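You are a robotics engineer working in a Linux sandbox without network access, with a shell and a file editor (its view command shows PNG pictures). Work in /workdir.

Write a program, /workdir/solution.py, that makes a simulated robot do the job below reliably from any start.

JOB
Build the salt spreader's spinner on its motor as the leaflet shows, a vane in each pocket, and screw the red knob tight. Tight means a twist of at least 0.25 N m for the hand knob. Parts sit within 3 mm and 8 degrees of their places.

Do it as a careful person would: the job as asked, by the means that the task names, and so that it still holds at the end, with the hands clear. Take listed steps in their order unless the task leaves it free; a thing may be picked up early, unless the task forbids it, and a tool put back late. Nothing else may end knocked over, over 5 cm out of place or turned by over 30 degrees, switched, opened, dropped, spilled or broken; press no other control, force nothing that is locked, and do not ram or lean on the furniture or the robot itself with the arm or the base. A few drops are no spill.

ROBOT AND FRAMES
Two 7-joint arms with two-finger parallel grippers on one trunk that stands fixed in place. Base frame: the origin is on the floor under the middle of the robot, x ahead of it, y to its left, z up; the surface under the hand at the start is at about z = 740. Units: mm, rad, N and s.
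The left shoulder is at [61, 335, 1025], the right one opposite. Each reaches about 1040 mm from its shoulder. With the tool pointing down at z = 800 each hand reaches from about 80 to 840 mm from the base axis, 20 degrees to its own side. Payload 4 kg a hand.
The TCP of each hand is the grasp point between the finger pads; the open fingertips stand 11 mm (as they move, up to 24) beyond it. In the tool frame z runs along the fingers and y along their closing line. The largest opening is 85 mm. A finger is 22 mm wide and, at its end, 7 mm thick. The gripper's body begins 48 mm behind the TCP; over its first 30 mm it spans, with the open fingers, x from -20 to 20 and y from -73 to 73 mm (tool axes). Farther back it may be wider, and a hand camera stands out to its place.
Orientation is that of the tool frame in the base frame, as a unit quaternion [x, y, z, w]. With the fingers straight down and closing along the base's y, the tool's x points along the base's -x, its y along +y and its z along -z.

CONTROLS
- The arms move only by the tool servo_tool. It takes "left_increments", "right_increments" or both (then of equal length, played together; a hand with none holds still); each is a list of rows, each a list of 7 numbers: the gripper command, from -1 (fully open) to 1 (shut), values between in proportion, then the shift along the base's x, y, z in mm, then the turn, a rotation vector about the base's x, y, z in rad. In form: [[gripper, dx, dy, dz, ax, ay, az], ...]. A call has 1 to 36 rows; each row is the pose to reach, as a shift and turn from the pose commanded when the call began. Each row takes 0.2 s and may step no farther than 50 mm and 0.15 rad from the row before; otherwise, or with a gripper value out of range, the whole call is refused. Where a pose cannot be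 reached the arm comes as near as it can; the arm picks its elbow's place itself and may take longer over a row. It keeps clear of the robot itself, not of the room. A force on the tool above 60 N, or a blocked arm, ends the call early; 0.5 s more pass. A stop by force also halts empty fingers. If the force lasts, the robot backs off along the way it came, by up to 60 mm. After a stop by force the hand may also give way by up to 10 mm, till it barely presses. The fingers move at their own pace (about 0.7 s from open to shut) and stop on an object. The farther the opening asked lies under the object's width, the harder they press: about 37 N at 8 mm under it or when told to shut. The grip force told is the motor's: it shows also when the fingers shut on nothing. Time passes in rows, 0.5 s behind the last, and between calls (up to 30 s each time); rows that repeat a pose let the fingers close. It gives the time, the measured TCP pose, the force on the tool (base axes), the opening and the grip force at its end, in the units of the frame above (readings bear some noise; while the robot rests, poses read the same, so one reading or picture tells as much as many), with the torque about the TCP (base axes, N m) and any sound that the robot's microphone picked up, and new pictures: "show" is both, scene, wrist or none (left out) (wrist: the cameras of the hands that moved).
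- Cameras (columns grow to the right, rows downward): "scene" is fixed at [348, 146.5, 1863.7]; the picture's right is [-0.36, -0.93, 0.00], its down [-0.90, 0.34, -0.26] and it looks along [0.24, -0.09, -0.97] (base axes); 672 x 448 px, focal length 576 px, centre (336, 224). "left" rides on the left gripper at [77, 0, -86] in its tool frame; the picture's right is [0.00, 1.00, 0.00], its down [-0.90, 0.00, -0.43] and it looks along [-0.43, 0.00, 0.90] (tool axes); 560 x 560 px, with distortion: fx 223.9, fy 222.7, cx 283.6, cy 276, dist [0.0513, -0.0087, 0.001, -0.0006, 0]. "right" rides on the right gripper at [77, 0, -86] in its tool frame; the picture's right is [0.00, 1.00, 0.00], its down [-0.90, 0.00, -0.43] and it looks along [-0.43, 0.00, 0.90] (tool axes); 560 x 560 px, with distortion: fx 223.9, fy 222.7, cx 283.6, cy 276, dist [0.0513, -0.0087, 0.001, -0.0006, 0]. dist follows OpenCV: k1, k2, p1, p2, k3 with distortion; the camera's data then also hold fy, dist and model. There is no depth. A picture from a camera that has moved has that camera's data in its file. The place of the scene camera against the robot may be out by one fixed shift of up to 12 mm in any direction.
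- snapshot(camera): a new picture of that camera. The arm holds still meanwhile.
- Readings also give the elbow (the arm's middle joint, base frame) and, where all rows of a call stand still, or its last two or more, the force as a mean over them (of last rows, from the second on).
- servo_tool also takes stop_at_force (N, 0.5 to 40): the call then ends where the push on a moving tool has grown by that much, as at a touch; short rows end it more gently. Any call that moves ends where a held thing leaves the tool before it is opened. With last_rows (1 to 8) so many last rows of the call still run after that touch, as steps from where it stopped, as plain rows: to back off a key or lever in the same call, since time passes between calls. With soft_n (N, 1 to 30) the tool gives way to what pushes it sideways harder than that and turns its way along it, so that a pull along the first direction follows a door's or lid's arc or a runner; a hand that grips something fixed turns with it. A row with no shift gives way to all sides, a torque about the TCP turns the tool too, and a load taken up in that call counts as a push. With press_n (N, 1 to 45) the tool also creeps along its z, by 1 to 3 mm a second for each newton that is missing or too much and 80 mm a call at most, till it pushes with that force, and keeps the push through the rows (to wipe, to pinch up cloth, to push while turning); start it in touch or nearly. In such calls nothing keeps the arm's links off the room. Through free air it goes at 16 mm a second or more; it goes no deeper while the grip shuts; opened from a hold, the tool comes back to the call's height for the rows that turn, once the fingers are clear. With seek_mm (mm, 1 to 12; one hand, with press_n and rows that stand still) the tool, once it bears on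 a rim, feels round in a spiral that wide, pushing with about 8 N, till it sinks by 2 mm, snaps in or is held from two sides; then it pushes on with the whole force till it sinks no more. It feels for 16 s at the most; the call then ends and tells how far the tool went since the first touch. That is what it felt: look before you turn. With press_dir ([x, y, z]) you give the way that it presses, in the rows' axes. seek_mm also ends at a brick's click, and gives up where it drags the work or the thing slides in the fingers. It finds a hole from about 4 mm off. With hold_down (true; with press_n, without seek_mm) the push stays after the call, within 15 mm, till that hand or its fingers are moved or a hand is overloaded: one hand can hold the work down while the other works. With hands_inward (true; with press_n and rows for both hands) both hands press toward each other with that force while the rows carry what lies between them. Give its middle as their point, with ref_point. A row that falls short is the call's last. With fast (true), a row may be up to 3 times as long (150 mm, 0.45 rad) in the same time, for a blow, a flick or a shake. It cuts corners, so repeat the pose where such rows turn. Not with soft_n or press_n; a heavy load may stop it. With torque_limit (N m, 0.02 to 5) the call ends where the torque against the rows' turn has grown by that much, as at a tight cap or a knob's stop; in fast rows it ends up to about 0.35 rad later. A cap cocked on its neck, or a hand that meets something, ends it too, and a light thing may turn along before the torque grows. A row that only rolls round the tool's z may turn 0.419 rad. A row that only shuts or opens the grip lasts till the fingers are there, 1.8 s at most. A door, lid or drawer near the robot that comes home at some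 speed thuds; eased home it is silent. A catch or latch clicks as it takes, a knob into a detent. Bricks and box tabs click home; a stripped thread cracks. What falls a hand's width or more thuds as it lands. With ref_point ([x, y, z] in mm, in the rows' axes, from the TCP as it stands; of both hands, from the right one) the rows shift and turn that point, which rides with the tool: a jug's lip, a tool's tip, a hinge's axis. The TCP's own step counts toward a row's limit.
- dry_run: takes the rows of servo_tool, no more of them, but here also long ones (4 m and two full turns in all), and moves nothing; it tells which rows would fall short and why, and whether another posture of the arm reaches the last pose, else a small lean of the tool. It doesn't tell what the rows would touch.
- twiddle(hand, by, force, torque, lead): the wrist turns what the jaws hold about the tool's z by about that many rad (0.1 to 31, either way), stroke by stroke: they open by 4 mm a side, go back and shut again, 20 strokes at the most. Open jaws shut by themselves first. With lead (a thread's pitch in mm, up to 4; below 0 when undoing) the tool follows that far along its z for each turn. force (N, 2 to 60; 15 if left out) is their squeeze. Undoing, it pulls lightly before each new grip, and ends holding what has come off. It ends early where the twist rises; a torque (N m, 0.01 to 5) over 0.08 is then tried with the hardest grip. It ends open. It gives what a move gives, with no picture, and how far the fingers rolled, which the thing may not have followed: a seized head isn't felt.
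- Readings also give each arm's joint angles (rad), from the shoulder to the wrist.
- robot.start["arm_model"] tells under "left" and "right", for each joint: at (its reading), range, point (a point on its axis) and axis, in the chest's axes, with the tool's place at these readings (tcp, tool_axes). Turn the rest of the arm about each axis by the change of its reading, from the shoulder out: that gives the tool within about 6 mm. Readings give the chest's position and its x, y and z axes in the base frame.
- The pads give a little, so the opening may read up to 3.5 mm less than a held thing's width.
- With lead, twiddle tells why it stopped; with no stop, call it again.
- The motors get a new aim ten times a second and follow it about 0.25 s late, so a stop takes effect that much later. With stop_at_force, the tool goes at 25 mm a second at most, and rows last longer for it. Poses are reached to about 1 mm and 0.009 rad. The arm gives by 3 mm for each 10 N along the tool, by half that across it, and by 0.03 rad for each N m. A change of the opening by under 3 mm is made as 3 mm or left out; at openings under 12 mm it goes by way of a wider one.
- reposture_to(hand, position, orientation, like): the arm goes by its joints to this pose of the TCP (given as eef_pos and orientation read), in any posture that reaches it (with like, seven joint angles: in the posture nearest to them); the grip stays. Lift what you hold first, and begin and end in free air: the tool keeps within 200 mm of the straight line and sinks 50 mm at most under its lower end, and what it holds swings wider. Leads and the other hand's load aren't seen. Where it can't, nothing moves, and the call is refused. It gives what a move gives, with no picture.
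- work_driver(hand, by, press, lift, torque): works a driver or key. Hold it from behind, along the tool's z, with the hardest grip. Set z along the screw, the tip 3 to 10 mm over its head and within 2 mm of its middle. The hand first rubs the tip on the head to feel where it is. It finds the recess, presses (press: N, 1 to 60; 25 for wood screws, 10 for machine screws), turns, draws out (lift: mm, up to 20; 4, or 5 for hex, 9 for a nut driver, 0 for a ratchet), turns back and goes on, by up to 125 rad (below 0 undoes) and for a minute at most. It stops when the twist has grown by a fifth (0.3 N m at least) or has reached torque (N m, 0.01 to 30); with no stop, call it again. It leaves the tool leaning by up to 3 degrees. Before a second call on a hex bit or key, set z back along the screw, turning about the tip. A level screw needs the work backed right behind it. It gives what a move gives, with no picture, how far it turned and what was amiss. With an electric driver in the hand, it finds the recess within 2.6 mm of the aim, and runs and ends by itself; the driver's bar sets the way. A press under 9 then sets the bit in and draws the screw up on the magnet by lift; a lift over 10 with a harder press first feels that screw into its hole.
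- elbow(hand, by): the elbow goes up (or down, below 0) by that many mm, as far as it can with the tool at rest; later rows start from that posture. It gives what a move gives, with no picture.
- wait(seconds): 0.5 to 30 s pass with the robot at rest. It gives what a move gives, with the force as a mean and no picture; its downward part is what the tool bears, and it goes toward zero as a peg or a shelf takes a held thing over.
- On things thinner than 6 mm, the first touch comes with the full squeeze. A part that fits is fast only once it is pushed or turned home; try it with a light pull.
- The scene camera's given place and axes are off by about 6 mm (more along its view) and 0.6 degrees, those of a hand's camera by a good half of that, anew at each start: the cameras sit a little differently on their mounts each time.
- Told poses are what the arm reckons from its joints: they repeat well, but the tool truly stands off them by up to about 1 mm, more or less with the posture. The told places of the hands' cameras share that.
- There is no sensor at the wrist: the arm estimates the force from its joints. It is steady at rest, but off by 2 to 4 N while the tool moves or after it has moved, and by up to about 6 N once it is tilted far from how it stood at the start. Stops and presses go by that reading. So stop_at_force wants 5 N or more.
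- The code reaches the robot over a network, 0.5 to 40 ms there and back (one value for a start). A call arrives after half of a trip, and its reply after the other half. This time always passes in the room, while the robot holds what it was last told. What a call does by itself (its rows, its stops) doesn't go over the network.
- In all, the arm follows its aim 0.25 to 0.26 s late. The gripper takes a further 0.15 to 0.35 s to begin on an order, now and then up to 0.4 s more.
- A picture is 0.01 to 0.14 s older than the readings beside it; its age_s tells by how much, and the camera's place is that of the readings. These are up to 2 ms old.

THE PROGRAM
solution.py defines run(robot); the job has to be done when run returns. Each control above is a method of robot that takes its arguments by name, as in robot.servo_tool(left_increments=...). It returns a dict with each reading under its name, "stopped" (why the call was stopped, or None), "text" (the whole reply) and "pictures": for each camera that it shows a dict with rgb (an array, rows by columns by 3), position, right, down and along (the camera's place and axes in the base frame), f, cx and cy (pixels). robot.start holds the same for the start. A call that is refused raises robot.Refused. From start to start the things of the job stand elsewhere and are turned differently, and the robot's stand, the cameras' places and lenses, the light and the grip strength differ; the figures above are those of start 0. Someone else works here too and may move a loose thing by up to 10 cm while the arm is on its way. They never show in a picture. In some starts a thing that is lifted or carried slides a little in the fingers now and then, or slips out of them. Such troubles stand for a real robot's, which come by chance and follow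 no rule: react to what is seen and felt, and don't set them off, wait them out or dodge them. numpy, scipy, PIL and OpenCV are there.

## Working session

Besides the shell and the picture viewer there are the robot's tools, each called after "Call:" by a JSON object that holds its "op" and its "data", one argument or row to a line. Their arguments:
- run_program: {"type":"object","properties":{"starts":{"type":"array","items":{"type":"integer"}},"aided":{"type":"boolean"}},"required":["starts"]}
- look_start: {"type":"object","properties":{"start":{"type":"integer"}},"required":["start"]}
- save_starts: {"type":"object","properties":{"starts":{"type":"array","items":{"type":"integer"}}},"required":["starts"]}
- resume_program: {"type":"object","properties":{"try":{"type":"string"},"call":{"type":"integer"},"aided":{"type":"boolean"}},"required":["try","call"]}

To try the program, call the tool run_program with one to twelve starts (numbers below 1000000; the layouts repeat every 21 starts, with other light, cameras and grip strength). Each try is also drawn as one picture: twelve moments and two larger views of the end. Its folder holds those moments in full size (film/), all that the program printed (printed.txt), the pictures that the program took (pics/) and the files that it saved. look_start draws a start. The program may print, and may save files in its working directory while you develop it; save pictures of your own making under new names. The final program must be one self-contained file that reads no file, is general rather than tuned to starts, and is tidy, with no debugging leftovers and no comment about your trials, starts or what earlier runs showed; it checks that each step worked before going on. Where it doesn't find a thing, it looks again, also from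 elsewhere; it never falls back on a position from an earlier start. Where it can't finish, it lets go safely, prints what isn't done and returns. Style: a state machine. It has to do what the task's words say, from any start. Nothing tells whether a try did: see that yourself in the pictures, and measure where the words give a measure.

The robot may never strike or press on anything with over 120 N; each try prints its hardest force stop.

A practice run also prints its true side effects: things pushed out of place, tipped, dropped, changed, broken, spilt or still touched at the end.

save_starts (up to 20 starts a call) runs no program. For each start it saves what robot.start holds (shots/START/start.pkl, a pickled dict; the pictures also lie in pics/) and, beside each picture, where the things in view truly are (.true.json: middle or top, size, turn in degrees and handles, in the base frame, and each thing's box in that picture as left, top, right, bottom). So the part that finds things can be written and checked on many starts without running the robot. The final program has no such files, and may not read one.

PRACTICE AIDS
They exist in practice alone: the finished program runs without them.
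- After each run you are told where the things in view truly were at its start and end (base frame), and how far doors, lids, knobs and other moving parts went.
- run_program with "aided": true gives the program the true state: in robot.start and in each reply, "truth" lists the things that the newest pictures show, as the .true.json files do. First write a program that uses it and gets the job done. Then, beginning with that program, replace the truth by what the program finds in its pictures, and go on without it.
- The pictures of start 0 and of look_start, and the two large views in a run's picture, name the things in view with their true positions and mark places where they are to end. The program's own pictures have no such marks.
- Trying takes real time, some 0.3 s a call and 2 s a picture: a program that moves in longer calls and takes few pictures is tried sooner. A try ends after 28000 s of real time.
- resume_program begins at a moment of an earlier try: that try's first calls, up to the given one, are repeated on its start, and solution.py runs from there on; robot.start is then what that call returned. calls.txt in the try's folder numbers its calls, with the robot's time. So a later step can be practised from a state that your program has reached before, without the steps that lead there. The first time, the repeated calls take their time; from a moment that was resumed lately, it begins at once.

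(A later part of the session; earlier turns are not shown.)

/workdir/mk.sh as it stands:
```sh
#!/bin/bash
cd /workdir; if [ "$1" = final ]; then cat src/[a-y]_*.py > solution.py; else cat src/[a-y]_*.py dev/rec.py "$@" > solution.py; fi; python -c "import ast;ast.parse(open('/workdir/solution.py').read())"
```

Call:
{"op": "run_program", "data": {
  "starts": [68,69,70,71],
  "aided": true
}}

```text
start 68: the program ran to its end; ended at 1638 s after 707 calls; force stops 0; side effects: none; picture: runs/038_start68/film.png
truly, at the start (base frame, mm): shaft seal middle [477.0, -95.0, 745.0], turned -90.0 degrees; drive hub middle [462.0, -212.0, 750.0], turned -58.0 degrees; spinner disc middle [589.0, 274.0, 752.0], turned -95.0 degrees; spinner vane middle [548.0, -40.0, 754.0], turned 20.0 degrees; spinner vane middle [767.0, -242.0, 754.0], turned 20.0 degrees; spinner vane middle [617.0, -279.0, 754.0], turned 1.0 degrees; spinner vane middle [612.0, -219.0, 754.0], turned 13.0 degrees; clamp cone middle [607.0, -396.0, 757.0], turned -85.0 degrees; salt agitator middle [735.0, -137.0, 749.0], turned -82.0 degrees; thrust washer middle [849.0, -312.0, 744.0], turned -91.0 degrees; hand knob middle [509.0, 36.0, 755.0], turned -119.0 degrees
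truly, at the end (base frame, mm): spinner disc middle [660.0, 0.0, 827.0], turned -89.0 degrees; spinner vane middle [430.0, -359.0, 754.0], turned 90.0 degrees; spinner vane middle [716.0, 1.0, 832.0], turned 0.0 degrees; spinner vane middle [617.0, -279.0, 754.0], turned 1.0 degrees; spinner vane middle [490.0, 397.0, 747.0], turned -150.0 degrees; clamp cone middle [607.0, -396.0, 757.0], turned -85.0 degrees; salt agitator middle [735.0, -137.0, 749.0], turned -82.0 degrees; thrust washer middle [849.0, -312.0, 744.0], turned -91.0 degrees; hand knob middle [509.0, 36.0, 755.0], turned -119.0 degrees
CARRY: dropped vane 2
found vane [688. 178. 746.] t98 s0.80.
found vane [614. 395. 748.] t96 s0.72.
found vane [612. 392. 747.] t96 s0.72.
found vane [611. 398. 747.] t95 s0.72.
found vane [612. 395. 747.] t95 s0.71.
found vane [607. 403. 747.] t95 s0.71.
found vane [600. 396. 747.] t95 s0.72.
found vane [592. 390. 747.] t94 s0.72.
found vane [589. 404. 748.] t95 s0.70.
found vane [579. 395. 747.] t96 s0.67.
found vane [571. 404. 747.] t97 s0.74.
found vane [561. 394. 747.] t97 s0.74.
found vane [550. 396. 746.] t100 s0.68.
found vane [541. 399. 747.] t96 s0.73.
found vane [530. 400. 747.] t97 s0.73.
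found vane [523. 392. 747.] t96 s0.67.
found vane [514. 395. 747.] t96 s0.69.
found vane [499. 396. 748.] t94 s0.71.
found vane [489. 397. 748.] t93 s0.73.
Not done: vane 2, vane 3, vane 4, cone, agitator, washer, knob

start 69: the program ran to its end; ended at 1938 s after 822 calls; force stops 0; side effects: none; picture: runs/038_start69/film.png
truly, at the start (base frame, mm): shaft seal middle [574.0, -155.0, 745.0], turned -71.0 degrees; drive hub middle [545.0, -248.0, 750.0], turned -76.0 degrees; spinner disc middle [588.0, 286.0, 752.0], turned -61.0 degrees; spinner vane middle [664.0, -126.0, 754.0], turned -22.0 degrees; spinner vane middle [652.0, -204.0, 754.0], turned 15.0 degrees; spinner vane middle [660.0, -277.0, 754.0], turned 6.0 degrees; spinner vane middle [599.0, -329.0, 754.0], turned 5.0 degrees; clamp cone middle [647.0, -403.0, 757.0], turned -100.0 degrees; salt agitator middle [763.0, -202.0, 749.0], turned -30.0 degrees; thrust washer middle [753.0, -333.0, 744.0], turned -104.0 degrees; hand knob middle [467.0, 46.0, 755.0], turned -89.0 degrees
truly, at the end (base frame, mm): spinner disc middle [660.0, 0.0, 827.0], turned 1.0 degrees; spinner vane middle [605.0, -1.0, 832.0], turned 1.0 degrees; spinner vane middle [716.0, 2.0, 832.0], turned 1.0 degrees; spinner vane middle [658.0, 56.0, 832.0], turned 91.0 degrees; clamp cone middle [660.0, 0.0, 841.0], turned -98.0 degrees; salt agitator middle [660.0, 0.0, 867.0], turned 0.0 degrees; thrust washer middle [660.0, -1.0, 880.0], turned -104.0 degrees; hand knob middle [660.0, 0.0, 899.0], turned 136.0 degrees
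CARRY: the left hand did not get through: stopped in row 8 (left hand): the held thing left the tool; the comm
found disc [614. 171. 752.] t0 s0.89.
CARRY: dropped vane 1
found vane [ 661. -277.  754.] t2 s0.71.
found vane [715. -47. 838.] t3 s0.75.
found vane [ 480. -380.  754.] t3 s0.72.
found vane [ 653. -204.  754.] t3 s0.79.
CARRY: the right hand did not get through: stopped in row 13 (right hand): the held thing left the tool; the c
found vane [ 523. -275.  754.] t1 s0.68.
CARRY: dropped vane 3
found vane [ 564. -154.  754.] t2 s0.74.
CARRY: dropped vane 4
found vane [ 691. -117.  748.] t99 s0.60.
found vane [ 479. -379.  747.] t98 s0.75.
found vane [ 469. -399.  746.] t96 s0.77.
found vane [ 458. -403.  746.] t96 s0.76.
found vane [ 453. -404.  746.] t96 s0.74.
found vane [ 451. -393.  746.] t96 s0.75.
found vane [ 450. -405.  747.] t93 s0.76.
CARRY: the right hand did not get through: stopped in row 8 (right hand): the held thing left the tool; the co
found vane [ 459. -344.  747.] t95 s0.69.
found vane [ 450. -344.  747.] t92 s0.68.
found vane [ 446. -374.  754.] t1 s0.78.
CARRY: the left hand did not get through: stopped in row 13 (left hand): the held thing left the tool; the com
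found knob [502.  41. 755.] t1 s0.87.
The spinner is built and its knob is tight.

start 70: the program ran to its end; ended at 1183 s after 481 calls; force stops 0; side effects: none; picture: runs/038_start70/film.png
truly, at the start (base frame, mm): shaft seal middle [488.0, -116.0, 745.0], turned -80.0 degrees; drive hub middle [471.0, -225.0, 750.0], turned -81.0 degrees; spinner disc middle [613.0, 285.0, 752.0], turned -55.0 degrees; spinner vane middle [780.0, -135.0, 754.0], turned -19.0 degrees; spinner vane middle [742.0, -247.0, 754.0], turned 19.0 degrees; spinner vane middle [584.0, -276.0, 754.0], turned -13.0 degrees; spinner vane middle [633.0, -190.0, 754.0], turned 32.0 degrees; clamp cone middle [672.0, -398.0, 757.0], turned -87.0 degrees; salt agitator middle [659.0, -100.0, 749.0], turned -68.0 degrees; thrust washer middle [728.0, -306.0, 744.0], turned -96.0 degrees; hand knob middle [496.0, 94.0, 755.0], turned -124.0 degrees
truly, at the end (base frame, mm): spinner disc middle [660.0, 0.0, 827.0], turned -90.0 degrees; spinner vane middle [661.0, -56.0, 832.0], turned 90.0 degrees; spinner vane middle [605.0, 0.0, 832.0], turned 0.0 degrees; spinner vane middle [717.0, 0.0, 832.0], turned 0.0 degrees; spinner vane middle [661.0, 56.0, 832.0], turned -90.0 degrees; clamp cone middle [660.0, 0.0, 841.0], turned -87.0 degrees; salt agitator middle [660.0, 0.0, 867.0], turned -88.0 degrees; thrust washer middle [660.0, 0.0, 880.0], turned -97.0 degrees; hand knob middle [660.0, 0.0, 899.0], turned -163.0 degrees
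GRASP: no room to take the agitator this way
found agitator [ 659. -101.  751.] t2 s0.70.
CARRY: dropped vane 1
found vane [702. -78. 839.] t3 s0.71.
found vane [ 430. -331.  755.] t1 s0.71.
CARRY: dropped vane 2
found vane [566. -48. 748.] t96 s0.63.
found vane [ 431. -241.  756.] t1 s0.70.
CARRY: dropped vane 4
found vane [ 748. -110.  757.] t2 s0.74.
found vane [ 764. -189.  755.] t3 s0.67.
The spinner is built and its knob is tight.

start 71: the program ran to its end; ended at 419 s after 234 calls; force stops 0; side effects: none; picture: runs/038_start71/film.png
truly, at the start (base frame, mm): shaft seal middle [493.0, -64.0, 745.0], turned -91.0 degrees; drive hub middle [430.0, -189.0, 750.0], turned -82.0 degrees; spinner disc middle [588.0, 264.0, 752.0], turned -88.0 degrees; spinner vane middle [619.0, -100.0, 754.0], turned -32.0 degrees; spinner vane middle [744.0, -170.0, 754.0], turned 15.0 degrees; spinner vane middle [569.0, -217.0, 754.0], turned 15.0 degrees; spinner vane middle [749.0, -362.0, 754.0], turned 12.0 degrees; clamp cone middle [519.0, -319.0, 757.0], turned -77.0 degrees; salt agitator middle [727.0, -88.0, 749.0], turned -57.0 degrees; thrust washer middle [669.0, -179.0, 744.0], turned -60.0 degrees; hand knob middle [604.0, 75.0, 755.0], turned -87.0 degrees
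truly, at the end (base frame, mm): drive hub middle [660.0, 0.0, 805.0], turned 180.0 degrees; spinner disc middle [588.0, 264.0, 752.0], turned -88.0 degrees; spinner vane middle [372.0, -322.0, 754.0], turned 78.0 degrees; spinner vane middle [744.0, -170.0, 754.0], turned 15.0 degrees; spinner vane middle [569.0, -217.0, 754.0], turned 15.0 degrees; spinner vane middle [749.0, -362.0, 754.0], turned 12.0 degrees; clamp cone middle [519.0, -319.0, 757.0], turned -77.0 degrees; salt agitator middle [620.0, -289.0, 749.0], turned -75.0 degrees; thrust washer middle [669.0, -179.0, 744.0], turned -60.0 degrees; hand knob middle [430.0, 220.0, 755.0], turned -162.0 degrees
CHECK: the seal does not sit
found seal [660.  -1. 876.] t18 s0.88.
found seal [429. 220. 745.] t0 s0.79.
CARRY: the right hand did not get through: out of reach
CARRY: the right hand did not get through: out of reach
CARRY: the right hand did not get through: out of reach
CARRY: the right hand did not get through: out of reach
CARRY: the right hand did not get through: out of reach
CARRY: the right hand did not get through: out of reach
CARRY: the right hand did not get through: out of reach
CARRY: the right hand did not get through: out of reach
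CARRY: the right hand did not get through: out of reach
CARRY: the right hand did not get through: out of reach
CARRY: the right hand did not get through: out of reach
CARRY: the right hand did not get through: out of reach
CARRY: the right hand did not get through: out of reach
FINISH: the right hand did not get through: out of reach
Not done: disc, vane 1, vane 2, vane 3, vane 4, cone, agitator, washer, knob
```

```bash
cd /workdir; grep -n "out of reach" runs/038_start71/log.txt | head -3; n=$(grep -n "out of reach" runs/038_start71/log.txt | head -1 | cut -d: -f1); sed -n "$((n-45)),$((n+30))p" runs/038_start71/log.txt | cut -c1-330
```

```text
250:    r t=370 n=27 [ 486.2 -207.2  829.5] h=1.28 l=0.30 err=[54.46 45.82 -0.71] F=[ 1.   1.1 -0.4] gap=12.0 sq=21.6 tq=0.04 j=[-0.51 -1.54 -1.89  3.06]  right hand out of reach, approached as far as the arm can: row 16 (row 16: joint 7 at its end (1 is at the shoulder); short by 5.0 mm and 0.07 rad)
251:CARRY: the right hand did not get through: out of reach
255:    r t=373 n=14 [ 400.  -349.1  970.8] h=1.28 l=0.15 err=[ 30.   50.9 -39.2] F=[ 1.9  1.3 -1.2] gap=12.0 sq=22.0 tq=0.01 j=[-0.8  -2.05 -2.05  3.06]  right hand out of reach, approached as far as the arm can: row 10 (row 10: joint 6, 7 at its end (1 is at the shoulder); short by 8.0 mm and 0.0 rad)
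    l t=315 n=2 [603.8  74.5 782.9] h=-0.79 l=0.30 err=[-0.22 -0.04  0.04] F=[ 1.4 -0.1 -0.1] gap=42.0 sq=21.8 tq=-0.1 j=[ 0.83 -1.15  0.81  1.27]  
    l t=317 n=6 [604.2  74.4 838.4] h=-0.80 l=0.29 err=[ 0.15 -0.08  0.5 ] F=[ 0.1 -0.9 -3.6] gap=42.0 sq=21.7 tq=-0.28 j=[ 0.86 -1.04  0.91  1.17]  
CARRY @149 [disc]
    l t=320 n=12 [429.2 218.8 837.8] h=-2.10 l=0.30 err=[-0.3  -0.33 -0.06] F=[ 0.9  0.7 -2.4] gap=42.0 sq=22.1 tq=-0.14 j=[ 0.5  -0.72  1.    2.64]  
SET_DOWN @150 [disc]
    l t=321 n=2 [429.1 218.9 822.6] h=-2.10 l=0.30 err=[-0.4  -0.24 -0.26] F=[ 0.6 -0.5 -0.8] gap=42.0 sq=22.1 tq=0.0 j=[ 0.48 -0.74  0.96  2.67]  
    l t=324 n=12 [429.1 218.9 783.4] h=-2.10 l=0.30 err=[-0.4  -0.24  1.04] F=[-2.   0.3  0.8] gap=42.0 sq=21.4 tq=-0.04 j=[ 0.44 -0.81  0.88  2.74] {'stop_at_force': 8} 
    l t=325 n=2 [429.4 218.8 782.3] h=-2.10 l=0.30 err=[-0.1  -0.34 -0.06] F=[-1.  -0.8  1.3] gap=51.6 sq=0.0 tq=-0.08 j=[ 0.44 -0.82  0.88  2.74]  
    l t=326 n=5 [429.3 218.9 837.6] h=-2.10 l=0.30 err=[-0.1  0.1  0.3] F=[-0.5 -0.3 -1.8] gap=51.6 sq=0.2 tq=-0.17 j=[ 0.49 -0.71  0.99  2.63]  
    look 46 true [430.0, 220.0, 755.0] yaw -162.0 tilt 0 | mine [429.51 219.83 755.5 ] -41.9 tilt 0.0
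CHOOSE @155 [disc]
  plan right agitator [727.07 -89.97 740.  ] h=1.37 l=0.90 cost=4.5 w=32 away=[ 0.  0. 55.] spot=[ 620. -290.  740.]
APPROACH @155 [disc]
    l t=329 n=8 [ 369.   399.8 1010.1] h=-2.40 l=0.10 err=[-1.  -0.2  0.1] F=[-0.7 -1.5 -0.7] gap=51.6 sq=0.1 tq=-0.17 j=[ 0.41 -0.14  1.27  2.82]  
    r t=330 n=2 [ 369.9 -400.1 1011.2] h=2.40 l=0.10 err=[-0.1 -0.1  1.2] F=[ 0.2  0.3 -1.2] gap=44.9 sq=0.0 tq=-0.02 j=[ 0.15 -0.11  1.26  2.77]  
    r t=334 n=14 [ 724.5 -100.6  818.3] h=1.36 l=0.90 err=[-0.44 -0.35 -0.41] F=[-1.3  2.5 -2.3] gap=44.9 sq=0.1 tq=-0.17 j=[ 0.1  -1.31  1.16  2.13]  
    look 47 true [727.0, -88.0, 749.0] yaw -57.0 tilt 0 | mine [727.07 -89.97 749.  ] 33.3 tilt 0.0
GRASP @159 [disc]
    r t=335 n=3 [ 725.4 -100.5  802.8] h=1.41 l=0.90 err=[-0.17 -0.68  0.59] F=[ 0.5  2.2 -1.9] gap=44.9 sq=0.1 tq=0.13 j=[ 0.09 -1.29  1.19  2.14]  
    r t=337 n=9 [ 725.1 -100.2  763.6] h=1.41 l=0.90 err=[-0.47 -0.38 -0.11] F=[ 1.2  1.6 -0.7] gap=44.9 sq=0.0 tq=0.06 j=[ 0.08 -1.31  1.16  2.19] {'stop_at_force': 10} 
    look 48 true [727.0, -88.0, 749.0] yaw -57.0 tilt 0 | mine [727.26 -89.45 749.  ] 35.7 tilt 0.0
    r t=339 n=2 [ 725.2 -100.6  764.5] h=1.41 l=0.90 err=[-0.37 -0.78  0.79] F=[ 1.3  1.4 -0.6] gap=31.9 sq=21.6 tq=0.16 j=[ 0.08 -1.3   1.16  2.19]  
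    r t=340 n=6 [724.9 -99.7 819.4] h=1.40 l=0.90 err=[-0.66  0.05  0.75] F=[ 1.9  2.  -4.3] gap=31.9 sq=21.8 tq=0.16 j=[ 0.1  -1.29  1.19  2.12]  
CARRY @164 [disc]
    r t=344 n=16 [ 614.2 -300.1  820.3] h=1.05 l=0.90 err=[-0.1  -0.23  0.62] F=[ 1.2  3.  -2.9] gap=31.9 sq=21.6 tq=-0.08 j=[-0.2  -1.45  1.12  2.58]  
SET_DOWN @165 [disc]
    r t=345 n=3 [ 614.  -299.7  805. ] h=1.05 l=0.90 err=[-0.31  0.17  0.32] F=[ 0.2  2.4 -2.1] gap=31.9 sq=21.6 tq=-0.27 j=[-0.21 -1.47  1.11  2.61]  
    r t=348 n=12 [ 614.  -300.   764.7] h=1.05 l=0.90 err=[-0.31 -0.13  0.52] F=[ 0.1  0.8 -0.7] gap=31.9 sq=21.5 tq=-0.07 j=[-0.22 -1.52  1.1   2.69] {'stop_at_force': 8} 
    r t=350 n=2 [ 614.  -300.   764.8] h=1.05 l=0.90 err=[-0.31 -0.13  0.62] F=[0.2 0.8 0.1] gap=45.1 sq=0.0 tq=-0.06 j=[-0.22 -1.52  1.1   2.69]  
    r t=351 n=5 [ 613.9 -300.7  820.7] h=1.05 l=0.90 err=[-0.1 -0.7  0.9] F=[ 0.1  2.7 -3.3] gap=45.1 sq=0.1 tq=-0.21 j=[-0.2  -1.45  1.12  2.58]  
    look 49 true [620.0, -289.0, 749.0] yaw -75.0 tilt 0 | mine [ 619.7  -290.18  749.  ] 14.6 tilt 0.0
CHOOSE @170 [disc]
  plan right vane [619.69 -97.73 740.  ] h=-0.53 l=0.30 cost=6.3 w=11.4 away=[ 0.  0. 55.] spot=[ 430. -250.  740.]
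APPROACH @170 [disc]
    r t=353 n=2 [ 613.8 -300.6  820.4] h=1.05 l=0.90 err=[-0.2 -0.6  0.6] F=[ 0.1  2.8 -3.3] gap=24.5 sq=0.1 tq=-0.22 j=[-0.2  -1.45  1.12  2.58]  
    r t=357 n=15 [617.1 -96.  829.6] h=-0.53 l=0.30 err=[-0.33  0.42  0.37] F=[-1.4  1.   0.5] gap=24.5 sq=0.0 tq=0.06 j=[ 0.48 -2.69 -0.83  1.78]  
    look 50 true [619.0, -100.0, 754.0] yaw -32.0 tilt 0 | mine [619.69 -97.73 754.  ] 149.8 tilt 0.0
GRASP @173 [disc]
    r t=358 n=3 [616.3 -99.1 813.3] h=-0.54 l=0.30 err=[-0.18 -0.41  0.57] F=[-0.6  0.7  1.4] gap=24.5 sq=0.1 tq=-0.08 j=[ 0.48 -2.68 -0.8   1.76]  
    r t=360 n=9 [616.  -98.7 775.1] h=-0.54 l=0.30 err=[-0.48 -0.01  0.87] F=[-0.2  0.7  1.5] gap=24.5 sq=0.0 tq=-0.09 j=[ 0.5  -2.67 -0.72  1.72] {'stop_at_force': 10} 
    look 51 true [619.0, -100.0, 754.0] yaw -32.0 tilt 0 | mine [ 618.71 -100.05  754.  ] 148.6 tilt 0.0
    r t=361 n=2 [614.8 -98.2 775.2] h=-0.56 l=0.30 err=[-1.13 -0.12  0.95] F=[-0.7  0.5  0.8] gap=24.5 sq=0.0 tq=-0.08 j=[ 0.51 -2.67 -0.72  1.71]  
    r t=363 n=2 [614.9 -98.1 775.2] h=-0.56 l=0.30 err=[-1.03 -0.02  0.95] F=[-0.6  0.5  0.9] gap=12.0 sq=21.6 tq=-0.09 j=[ 0.51 -2.67 -0.72  1.71]  
    r t=364 n=6 [615.6 -98.1 829.7] h=-0.56 l=0.30 err=[-0.33 -0.02  0.45] F=[-0.7  0.8 -2.2] gap=12.0 sq=22.0 tq=-0.16 j=[ 0.49 -2.7  -0.84  1.76]  
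CARRY @179 [disc]
    r t=370 n=27 [ 486.2 -207.2  829.5] h=1.28 l=0.30 err=[54.46 45.82 -0.71] F=[ 1.   1.1 -0.4] gap=12.0 sq=21.6 tq=0.04 j=[-0.51 -1.54 -1.89  3.06]  right hand out of reach, approached as far as the arm can: row 16 (row 16: joint 7 at its end (1 is at the shoulder); short by 5.0 mm and 0.07 rad)
CARRY: the right hand did not get through: out of reach
RECOVER @180 [disc]
    r t=371 n=4 [ 486.9 -207.   859.4] h=1.28 l=0.30 err=[ 0.7  0.2 -0.1] F=[ 0.6  1.  -2.5] gap=12.0 sq=21.7 tq=0.1 j=[-0.53 -1.64 -1.81  3.05]  
CARRY @181 [disc]
    r t=373 n=14 [ 400.  -349.1  970.8] h=1.28 l=0.15 err=[ 30.   50.9 -39.2] F=[ 1.9  1.3 -1.2] gap=12.0 sq=22.0 tq=0.01 j=[-0.8  -2.05 -2.05  3.06]  right hand out of reach, approached as far as the arm can: row 10 (row 10: joint 6, 7 at its end (1 is at the shoulder); short by 8.0 mm and 0.0 rad)
    r t=374 n=9 [ 399.6 -346.8  968.2] h=1.29 l=0.15 err=[-32.14 -93.78 137.99] F=[0.7 1.2 0.3] gap=12.0 sq=22.0 tq=-0.06 j=[-0.79 -2.04 -2.05  3.06]  right hand out of reach, approached as far as the arm can: row 1 (row 1: joint 6, 7 at its end (1 is at the shoulder); short by 19.0 mm and 0.087 rad)
CARRY: the right hand did not get through: out of reach
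RECOVER @184 [disc]
    r t=375 n=4 [ 398.2 -344.8  988. ] h=1.29 l=0.15 err=[ -1.4   2.  -10.2] F=[ 0.5  0.5 -2.3] gap=12.0 sq=22.1 tq=0.0 j=[-0.79 -2.08 -2.05  3.06]  right hand out of reach, approached as far as the arm can: row 3 (row 3: joint 6, 7 at its end (1 is at the shoulder); short by 11.0 mm and 0.0 rad)
CARRY @185 [disc]
    r t=376 n=4 [ 395.2 -348.6  989.4] h=1.28 l=0.15 err=[ 25.2  51.4 -20.6] F=[ 0.2  1.8 -0.1] gap=12.0 sq=21.8 tq=-0.09 j=[-0.81 -2.09 -2.05  3.06]  right hand out of reach, approached as far as the arm can: row 1 (row 1: joint 6, 7 at its end (1 is at the shoulder); short by 17.0 mm and 0.017 rad)
    r t=377 n=10 [ 395.2 -345.8  986. ] h=1.29 l=0.15 err=[-36.54 -92.78 155.79] F=[0.6 0.1 0.7] gap=12.0 sq=21.5 tq=0.04 j=[-0.8  -2.08 -2.05  3.06]  right hand out of reach, approached as far as the arm can: row 1 (row 1: joint 6, 7 at its end (1 is at the shoulder); short by 17.0 mm and 0.087 rad)
CARRY: the right hand did not get through: out of reach
RECOVER @188 [disc]
    r t=378 n=4 [ 394.1 -345.2  995.3] h=1.29 l=0.15 err=[ -1.1   0.6 -20.7] F=[-0.3  0.2 -1.6] gap=12.0 sq=21.8 tq=-0.2 j=[-0.8  -2.1  -2.05  3.06]  right hand out of reach, approached as far as the arm can: row 2 (row 2: joint 6, 7 at its end (1 is at the shoulder); short by 10.0 mm and 0.0 rad)
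CARRY @189 [disc]
    r t=378 n=4 [ 391.2 -348.3  995.8] h=1.29 l=0.15 err=[ 21.2  51.7 -14.2] F=[ 0.6  1.8 -1. ] gap=12.0 sq=21.5 tq=-0.11 j=[-0.81 -2.1  -2.05  3.06]  right hand out of reach, approached as far as the arm can: row 1 (row 1: joint 6, 7 at its end (1 is at the shoulder); short by 16.0 mm and 0.017 rad)
    r t=379 n=10 [ 391.1 -345.5  992.5] h=1.30 l=0.15 err=[-40.64 -92.48 162.29] F=[-1.1  1.4  0.5] gap=12.0 sq=21.8 tq=-0.13 j=[-0.8  -2.1  -2.05  3.06]  right hand out of reach, approached as far as the arm can: row 1 (row 1: joint 6, 7 at its end (1 is at the shoulder); short by 17.0 mm and 0.07 rad)
CARRY: the right hand did not get through: out of reach
RECOVER @192 [disc]
    r t=380 n=4 [ 390.  -344.6 1002.1] h=1.30 l=0.15 err=[ -1.1   0.9 -20.4] F=[-1.   2.4 -1.8] gap=12.0 sq=21.5 tq=0.0 j=[-0.8  -2.12 -2.05  3.06]  right hand out of reach, approached as far as the arm can: row 2 (row 2: joint 6, 7 at its end (1 is at the shoulder); short by 10.0 mm and 0.0 rad)
CARRY @193 [disc]
    r t=381 n=4 [ 388.3 -346.7 1002.7] h=1.29 l=0.15 err=[18.3 53.3 -7.3] F=[-0.1  1.8 -1.6] gap=12.0 sq=21.7 tq=-0.08 j=[-0.81 -2.12 -2.05  3.06]  right hand out of reach, approached as far as the arm can: row 1 (row 1: joint 6, 7 at its end (1 is at the shoulder); short by 17.0 mm and 0.017 rad)
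    r t=382 n=11 [ 388.2 -343.7  999.3] h=1.31 l=0.15 err=[-43.54 -90.68 169.09] F=[-1.6  0.4  1. ] gap=12.0 sq=21.8 tq=-0.12 j=[-0.8  -2.12 -2.05  3.06]  right hand out of reach, approached as far as the arm can: row 1 (row 1: joint 6, 7 at its end (1 is at the shoulder); short by 16.0 mm and 0.07 rad)
CARRY: the right hand did not get through: out of reach
RECOVER @196 [disc]
    r t=382 n=4 [ 386.9 -343.  1008.5] h=1.31 l=0.15 err=[ -1.3   0.7 -20.8] F=[-0.7  0.2 -2. ] gap=12.0 sq=22.1 tq=-0.19 j=[-0.8  -2.13 -2.05  3.06]  right hand out of reach, approached as far as the arm can: row 2 (row 2: joint 6, 7 at its end (1 is at the shoulder); short by 11.0 mm and 0.0 rad)
CARRY @197 [disc]
    r t=383 n=4 [ 385.3 -345.5 1008.5] h=1.30 l=0.15 err=[15.3 54.5 -1.5] F=[ 0.2  0.4 -1.9] gap=12.0 sq=21.7 tq=-0.16 j=[-0.81 -2.14 -2.05  3.06]  right hand out of reach, approached as far as the arm can: row 1 (row 1: joint 6, 7 at its end (1 is at the shoulder); short by 17.0 mm and 0.017 rad)
    r t=384 n=11 [ 385.4 -342.6 1004.7] h=1.31 l=0.15 err=[-46.34 -89.58 174.49] F=[ 0.5 -0.7  1. ] gap=12.0 sq=22.3 tq=-0.05 j=[-0.81 -2.13 -2.04  3.06]  right hand out of reach, approached as far as the arm can: row 1 (row 1: joint 6, 7 at its end (1 is at the shoulder); short by 16.0 mm and 0.07 rad)
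```

View /workdir/runs/038_start71/film.png

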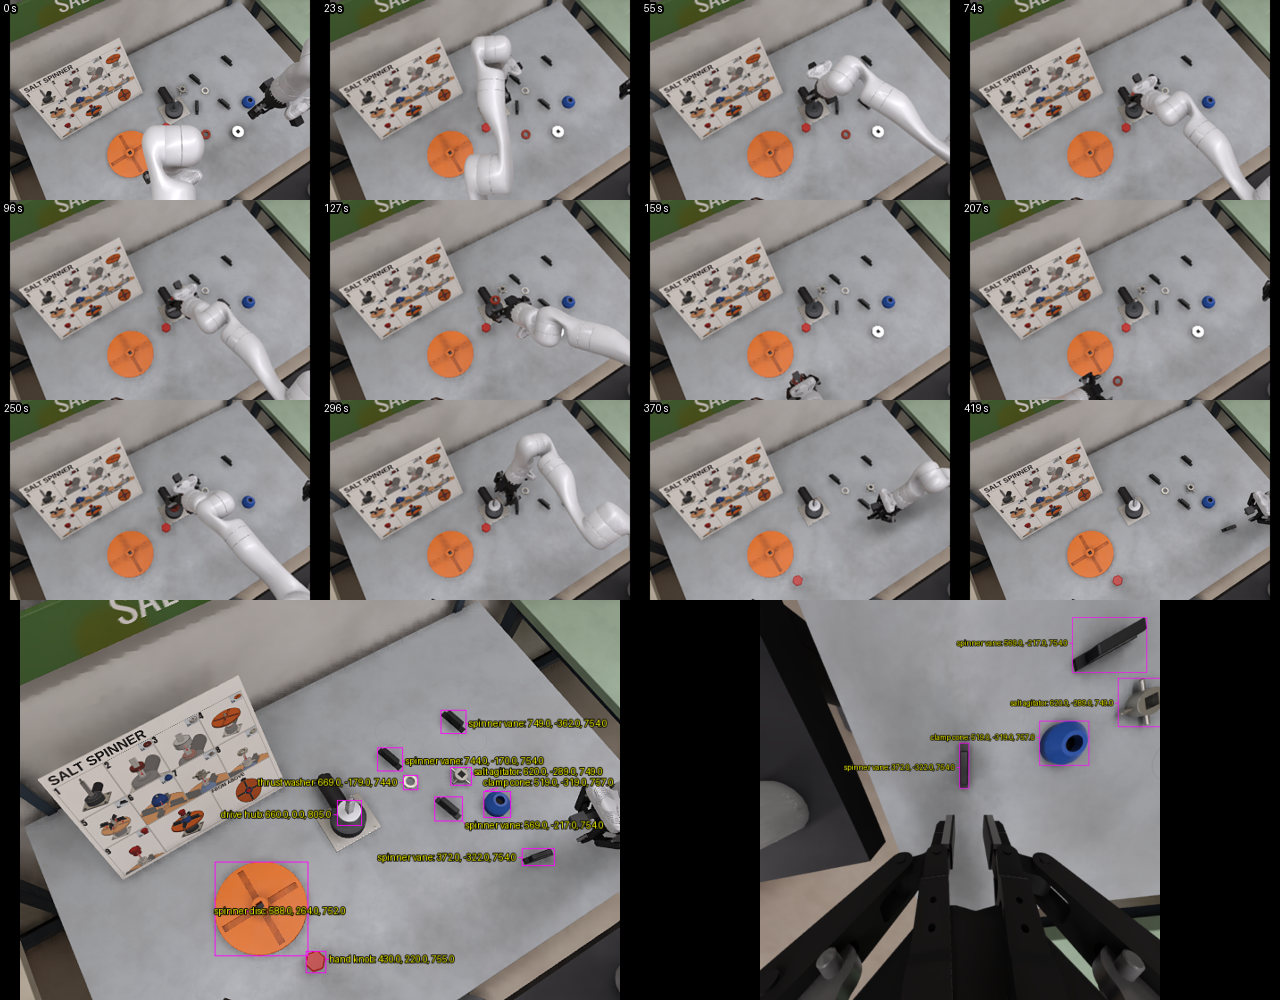

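View /workdir/runs/038_start69/film.png

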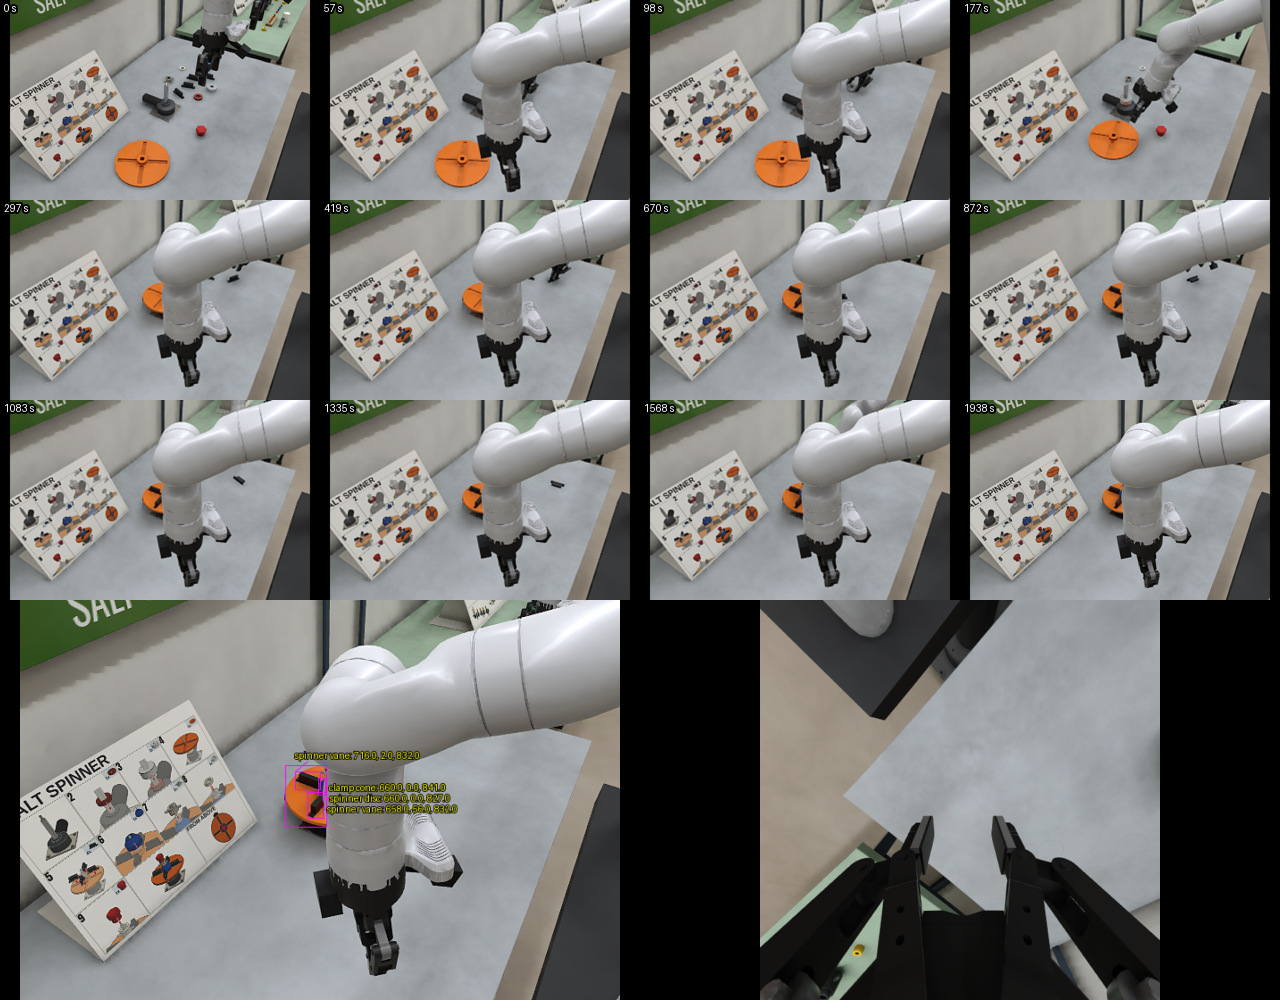

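```bash
cd /workdir; sed -n 168,190p runs/038_start71/calls.txt | cut -c1-400; grep -c . runs/038_start71/calls.txt; grep -h -i "refus" runs/0*/calls.txt | cut -c1-250 | sort | uniq -c | sort -rn | head; cat dev/kin.py | head -60; cat dev/resume.sh
```

```text
168 349.7 s servo_tool
169 351.2 s servo_tool
170 351.2 s snapshot
171 353.2 s servo_tool
172 356.8 s servo_tool
173 356.8 s snapshot
174 358.1 s servo_tool
175 360.4 s servo_tool
176 360.4 s snapshot
177 361.4 s servo_tool
178 362.7 s servo_tool
179 364.5 s servo_tool
180 369.6 s servo_tool
181 370.9 s servo_tool
182 373.4 s servo_tool
183 374.2 s servo_tool
184 375.3 s servo_tool
185 376.1 s servo_tool
186 376.8 s servo_tool
187 377.7 s servo_tool
188 378.5 s servo_tool
189 379.2 s servo_tool
190 380.1 s servo_tool
222
import numpy as np,pickle
from scipy.spatial.transform import Rotation as Rot
def fk(m,q):
    R=np.eye(3); t=np.zeros(3); P=[];A=[]
    for a,p,d in zip(np.array(m['axis']),np.array(m['point']),np.array(q)-m['at']):
        P.append(R@p+t);A.append(R@a)
        Q=Rot.from_rotvec(a/np.linalg.norm(a)*d).as_matrix()
        t=t+R@(p-Q@p); R=R@Q
    return R@m['tcp']+t+[0,0,1025], R@np.array(m['tool_axes']).T, np.array(P)+[0,0,1025],np.array(A)
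#!/bin/bash
# usage: [STOP=n] [EXTRA=file] resume.sh RUN/job_NNN_x ... : builds solution.py that resumes any of these; stops after n more steps
cd /workdir; ./mk.sh $EXTRA
python - "$@" <<'P'
import sys,base64,glob,os
B=[]
for a in sys.argv[1:]:
    f=sorted(glob.glob(f'/workdir/runs/{a}*.pkl'))[0]; print(f)
    B.append((int(f.split('job_')[1].split('_')[0]),base64.b64encode(open(f,'rb').read()).decode()))
open('/workdir/solution.py','a').write(f"""
import base64 as _b64
def run(robot):
    best=None
    for n,b in {B!r}:
        name,d=_pk.loads(_b64.b64decode(b)); J=_unpack(d,_Counted(robot),{{}})
        e=sum(np.linalg.norm(h.pose.t-robot.start[h.side+'_eef_pos']) for h in J.hands)
        if best is None or e<best[0]: best=(e,n,name,J)
    e,_calls[0],name,J=best; J._state=name; _job[0]=J; J.steps=J.steps[:{os.environ.get('STOP',99)}]
    if 'experiment' in globals(): return experiment(J)
    J.run(State[name.upper()])
""")
P
```

```bash
cd /workdir; n=$(grep -n "found vane \[614" runs/038_start68/log.txt | head -1 | cut -d: -f1); sed -n "$((n-45)),$((n+32))p" runs/038_start68/log.txt | cut -c1-250
```

```text
    look 43 [([688.0, 176.0, 747.0], -60.0, 93)]
    l t=326 n=12 [661.1 115.2 860.2] h=-2.10 l=-0.30 err=[-0.36 -0.38  0.66] F=[ 0.1 -1.  -0.4] gap=85.3 sq=0.0 tq=-0.13 j=[ 0.66 -0.03  1.16  1.69]  
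    look 44 [([688.0, 176.0, 747.0], -60.0, 93)]
    l t=329 n=12 [603.  164.9 838.6] h=-3.15 l=-0.60 err=[-0.11 -0.1   0.82] F=[ 0.1 -0.2  2.1] gap=85.3 sq=0.0 tq=0.14 j=[ 0.72  0.51 -0.03  2.19]  
    look 45 [([688.0, 176.0, 747.0], -60.0, 93)]
found vane [688. 178. 746.] t98 s0.80.
  cpu 14.1
CHOOSE @156 [vane 2]
  plan left vane [676.02 170.95 748.  ] h=0.51 l=-0.35 cost=15.1 w=69 away=[ 0.  0. 55.] spot=[620. 380. 740.]
APPROACH @156 [vane 2]
    l t=340 n=2 [603.  164.8 838.6] h=-3.14 l=-0.60 err=[-0.11 -0.2   0.82] F=[ 0.2 -0.2  2. ] gap=82.5 sq=0.0 tq=0.14 j=[ 0.72  0.51 -0.03  2.19]  
    l t=346 n=29 [656.1 168.2 839.5] h=-0.46 l=0.10 err=[-0.28 -1.01  0.9 ] F=[-0.9 -0.2  0.6] gap=82.5 sq=0.0 tq=0.01 j=[ 0.45 -0.38  0.99  0.45]  
    l t=350 n=14 [675.5 170.3 816.5] h=0.51 l=-0.35 err=[-0.29 -0.51 -0.46] F=[0.4 0.2 1.1] gap=82.5 sq=0.1 tq=0.0 j=[ 0.23 -0.66  1.77 -0.56]  
    look 46 true [688.0, 176.0, 747.0] yaw -60.0 tilt 93 | mine [688.09 177.77 746.06] 119.5 tilt 98.0
GRASP @160 [vane 2]
    l t=351 n=3 [675.4 170.4 800. ] h=0.51 l=-0.35 err=[-0.39 -0.41 -0.46] F=[0.9 0.1 1.6] gap=82.5 sq=0.0 tq=0.0 j=[ 0.24 -0.66  1.74 -0.55]  
    l t=353 n=9 [674.9 170.2 761.7] h=0.51 l=-0.35 err=[-0.89 -0.61 -0.26] F=[ 0.8 -0.1  2.2] gap=82.5 sq=0.0 tq=-0.03 j=[ 0.24 -0.65  1.67 -0.53] {'stop_at_force': 10} 
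    l t=355 n=2 [675.2 170.4 762.1] h=0.51 l=-0.35 err=[-0.59 -0.41  0.14] F=[ 0.7 -0.7  1.9] gap=68.7 sq=31.8 tq=-0.06 j=[ 0.24 -0.65  1.67 -0.53]  
    l t=357 n=6 [675.4 170.5 817.6] h=0.51 l=-0.35 err=[-0.39 -0.31  0.64] F=[ 0.7 -0.5 -0.6] gap=68.7 sq=31.7 tq=0.13 j=[ 0.23 -0.64  1.77 -0.57]  
CARRY @164 [vane 2]
    l t=361 n=19 [612.2 392.3 812.7] h=-1.05 l=1.20 err=[-0.74  0.07 -0.07] F=[-0.8 -1.5  4.7] gap=68.7 sq=31.9 tq=-0.06 j=[-1.23  0.03  0.68  1.79]  
SET_DOWN @165 [vane 2]
    l t=362 n=2 [612.4 391.9 797.8] h=-1.05 l=1.20 err=[-0.54 -0.33  0.03] F=[-0.9 -2.2  5.9] gap=68.7 sq=31.6 tq=0.18 j=[-1.23  0.04  0.68  1.81]  
    l t=365 n=12 [613.  391.4 758.2] h=-1.05 l=1.19 err=[ 0.06 -0.83  0.93] F=[-1.4 -4.   7. ] gap=68.7 sq=32.0 tq=0.44 j=[-1.21  0.07  0.68  1.85] {'stop_at_force': 8} 
    l t=367 n=2 [613.1 391.5 758.1] h=-1.05 l=1.19 err=[ 0.16 -0.73  0.83] F=[-1.3 -3.7  7.5] gap=82.0 sq=0.1 tq=0.4 j=[-1.22  0.07  0.67  1.85]  
    l t=368 n=2 [613.3 391.7 758.2] h=-1.04 l=1.19 err=[ 0.36 -0.53  0.93] F=[-1.4 -3.5  7.9] gap=84.8 sq=0.0 tq=0.34 j=[-1.22  0.07  0.67  1.84]  
    l t=370 n=5 [613.  391.3 813. ] h=-1.04 l=1.19 err=[-0.3 -0.4 -0.2] F=[-1.5 -2.6  4.8] gap=84.8 sq=0.1 tq=0.2 j=[-1.23  0.03  0.67  1.78]  
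SEARCH @170 [vane 2]
    l t=376 n=27 [621.4 524.4 878.4] h=1.57 l=-0.60 err=[ 0.14 -0.16  0.45] F=[-0.1 -0.6  3.1] gap=84.8 sq=0.1 tq=0.01 j=[-0.42 -0.87  1.76 -0.78]  
    look 47 [([615.0, 395.0, 747.0], -146.0, 93)]
    l t=381 n=24 [605.1 404.5 944.7] h=-1.05 l=0.44 err=[-0.46  0.16  0.33] F=[ 0.2 -0.7  1.2] gap=84.8 sq=0.0 tq=-0.01 j=[-0.38 -0.51  1.06  1.68]  
    look 48 [([615.0, 395.0, 747.0], -146.0, 93)]
    l t=384 n=11 [621.5 229.  878. ] h=-1.57 l=-0.60 err=[ 0.24 -0.73  0.05] F=[-0.3  0.7 -0.2] gap=84.8 sq=0.1 tq=0.25 j=[0.58 0.32 1.37 1.08]  
    look 49 [([615.0, 395.0, 747.0], -146.0, 93)]
    l t=388 n=14 [516.3 376.6 916.6] h=-3.15 l=-0.30 err=[-0.46 -0.54  0.58] F=[ 0.3 -0.8  1. ] gap=84.8 sq=0.1 tq=0.14 j=[-0.67  0.48  0.59  2.82]  
    look 50 [([615.0, 395.0, 747.0], -146.0, 93)]
    l t=396 n=22 [573.4 425.8 862.1] h=-0.41 l=-0.48 err=[-0.04  0.36 -0.14] F=[0.5 0.8 0.4] gap=84.8 sq=0.0 tq=0.11 j=[0.   0.11 1.61 0.5 ]  
    l t=400 n=17 [614.8 461.1 822.6] h=1.57 l=-0.60 err=[-0.2   0.15 -0.11] F=[-0.7 -0.2  2.8] gap=84.8 sq=0.0 tq=-0.14 j=[-0.4  -0.71  1.46 -0.78]  
    look 51 [([615.0, 395.0, 747.0], -146.0, 93)]
    l t=405 n=24 [598.9 427.3 840.1] h=-1.04 l=0.44 err=[-0.17 -0.29  0.72] F=[-0.8 -1.1  3.3] gap=84.8 sq=0.1 tq=0.03 j=[-0.72 -0.12  0.76  1.5 ]  
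    look 52 [([615.0, 395.0, 747.0], -146.0, 93)]
    l t=408 n=10 [645.9 347.2 823. ] h=-1.05 l=-0.60 err=[ 0.42 -0.01  0.29] F=[ 2.8  2.6 -0.6] gap=84.8 sq=0.0 tq=0.38 j=[0.22 0.38 1.64 0.82]  
    look 53 [([615.0, 395.0, 747.0], -146.0, 93)]
    l t=411 n=10 [584.  346.8 823.1] h=-2.10 l=-0.60 err=[-0.52 -0.41  0.39] F=[ 1.1  0.6 -1.5] gap=84.8 sq=0.1 tq=0.26 j=[0.33 0.96 0.69 1.01]  
    look 54 [([615.0, 395.0, 747.0], -146.0, 93)]
found vane [614. 395. 748.] t96 s0.72.
  cpu 12.6
CHOOSE @187 [vane 2]
  plan left vane [621.84 383.49 748.92] h=-0.98 l=1.20 cost=7.4 w=69 away=[ 0.  0. 55.] spot=[620. 380. 740.]
APPROACH @187 [vane 2]
    l t=420 n=2 [584.2 347.  823.1] h=-2.09 l=-0.60 err=[-0.32 -0.21  0.39] F=[ 1.1  0.6 -1.5] gap=84.8 sq=0.0 tq=0.25 j=[0.33 0.96 0.69 1.01]  
    l t=424 n=18 [615.8 391.5 811.9] h=-0.97 l=1.20 err=[-0.41 -0.32 -0.32] F=[-2.2 -2.8  5.2] gap=84.8 sq=0.1 tq=0.37 j=[-1.19 -0.37  0.6   2.1 ]  
    look 55 true [615.0, 395.0, 747.0] yaw -146.0 tilt 93 | mine [614.04 395.03 747.55] -146.0 tilt 95.6
GRASP @190 [vane 2]
    l t=426 n=3 [616.2 391.8 795.3] h=-0.97 l=1.20 err=[-0.01 -0.02 -0.42] F=[-1.5 -2.3  4.8] gap=84.8 sq=0.1 tq=0.2 j=[-1.19 -0.39  0.6   2.14]  
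    l t=428 n=9 [616.  391.8 758.3] h=-0.97 l=1.19 err=[-0.21 -0.02  1.08] F=[-2.2 -2.   9.2] gap=84.8 sq=0.1 tq=0.37 j=[-1.18 -0.36  0.59  2.17] {'stop_at_force': 10} 
    l t=430 n=2 [616.1 391.9 758.6] h=-0.97 l=1.20 err=[-0.11  0.08  1.38] F=[-3.1 -2.1  8.7] gap=68.7 sq=31.5 tq=0.51 j=[-1.18 -0.36  0.59  2.17]  
    l t=432 n=6 [616.  391.4 812.5] h=-0.97 l=1.20 err=[-0.21 -0.42  0.28] F=[-1.6 -2.4  3.9] gap=68.7 sq=31.9 tq=0.24 j=[-1.19 -0.38  0.6   2.11]  
CARRY @194 [vane 2]
    l t=436 n=15 [625.4 370.1 816.5] h=-1.05 l=-0.47 err=[ 0.08 -0.69  0.22] F=[ 0.8  1.3 -0.9] gap=68.7 sq=31.5 tq=0.22 j=[0.18 0.27 1.37 0.86]  
SET_DOWN @195 [vane 2]
    l t=437 n=3 [625.  370.5 801.5] h=-1.05 l=-0.47 err=[-0.27 -0.27  0.22] F=[ 0.9  1.4 -1.2] gap=68.7 sq=31.5 tq=0.2 j=[0.18 0.27 1.34 0.85]  
    l t=440 n=12 [625.3 370.4 760.7] h=-1.05 l=-0.47 err=[ 0.03 -0.37 -0.08] F=[2.  1.2 0.4] gap=68.7 sq=31.4 tq=0.31 j=[0.18 0.27 1.28 0.83] {'stop_at_force': 8} 
    l t=441 n=2 [625.3 370.4 760.7] h=-1.05 l=-0.47 err=[ 0.03 -0.37 -0.08] F=[2.1 1.2 0.5] gap=82.0 sq=0.0 tq=0.31 j=[0.18 0.27 1.28 0.83]  
    l t=442 n=5 [625.3 369.3 815.5] h=-1.05 l=-0.47 err=[ 0.  -1.1 -0.2] F=[ 1.7  0.5 -0.6] gap=82.0 sq=0.1 tq=0.09 j=[0.19 0.26 1.37 0.87]  
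SEARCH @199 [vane 2]
    l t=444 n=2 [625.4 369.3 815.5] h=-1.05 l=-0.47 err=[ 0.1 -1.1 -0.2] F=[ 1.7  0.5 -0.6] gap=84.8 sq=0.2 tq=0.08 j=[0.19 0.26 1.37 0.87]  
    l t=451 n=32 [619.7 526.8 877.6] h=1.57 l=-0.37 err=[-0.38 -0.29 -0.35] F=[-1.3 -1.1  2.6] gap=84.8 sq=0.0 tq=-0.02 j=[-0.33 -0.65  1.52 -0.82]  
    l t=452 n=3 [620.5 527.  877.9] h=1.56 l=-0.59 err=[ 0.42 -0.09 -0.05] F=[-1.1 -0.6  2.9] gap=84.8 sq=0.0 tq=0.0 j=[-0.47 -0.75  1.71 -0.81]  
    look 56 [([613.0, 391.0, 747.0], -152.0, 93)]
    l t=458 n=24 [604.6 406.6 943.7] h=-1.05 l=0.44 err=[ 0.22 -0.27 -0.67] F=[-0.8 -0.9  1.5] gap=84.8 sq=0.0 tq=0.06 j=[-0.49 -0.38  1.03  1.58]  
    look 57 [([613.0, 391.0, 747.0], -152.0, 93)]
    l t=460 n=11 [620.4 231.4 877.9] h=-1.57 l=-0.60 err=[ 0.32 -0.86 -0.05] F=[ 0.8  0.7 -1. ] gap=84.8 sq=0.0 tq=0.3 j=[0.51 0.44 1.4  1.02]  
    look 58 [([613.0, 391.0, 747.0], -152.0, 93)]
    l t=464 n=14 [515.2 379.4 916.2] h=-3.14 l=-0.31 err=[-0.37 -0.27  0.18] F=[ 0.7 -1.9  2.3] gap=84.8 sq=0.0 tq=0.2 j=[-0.76  0.59  0.62  2.72]  
    look 59 [([613.0, 391.0, 747.0], -152.0, 93)]
    l t=472 n=22 [570.8 422.7 862.7] h=-0.41 l=-0.48 err=[ 0.72 -1.02  0.62] F=[ 1.6 -0.2  0.6] gap=84.8 sq=0.2 tq=0.08 j=[-0.05  0.19  1.61  0.45]  
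    l t=476 n=17 [609.7 456.4 822.7] h=1.57 l=-0.60 err=[-0.3   0.45 -0.01] F=[-0.9 -1.7  3.7] gap=84.8 sq=0.1 tq=0.04 j=[-0.45 -0.61  1.4  -0.82]  
```

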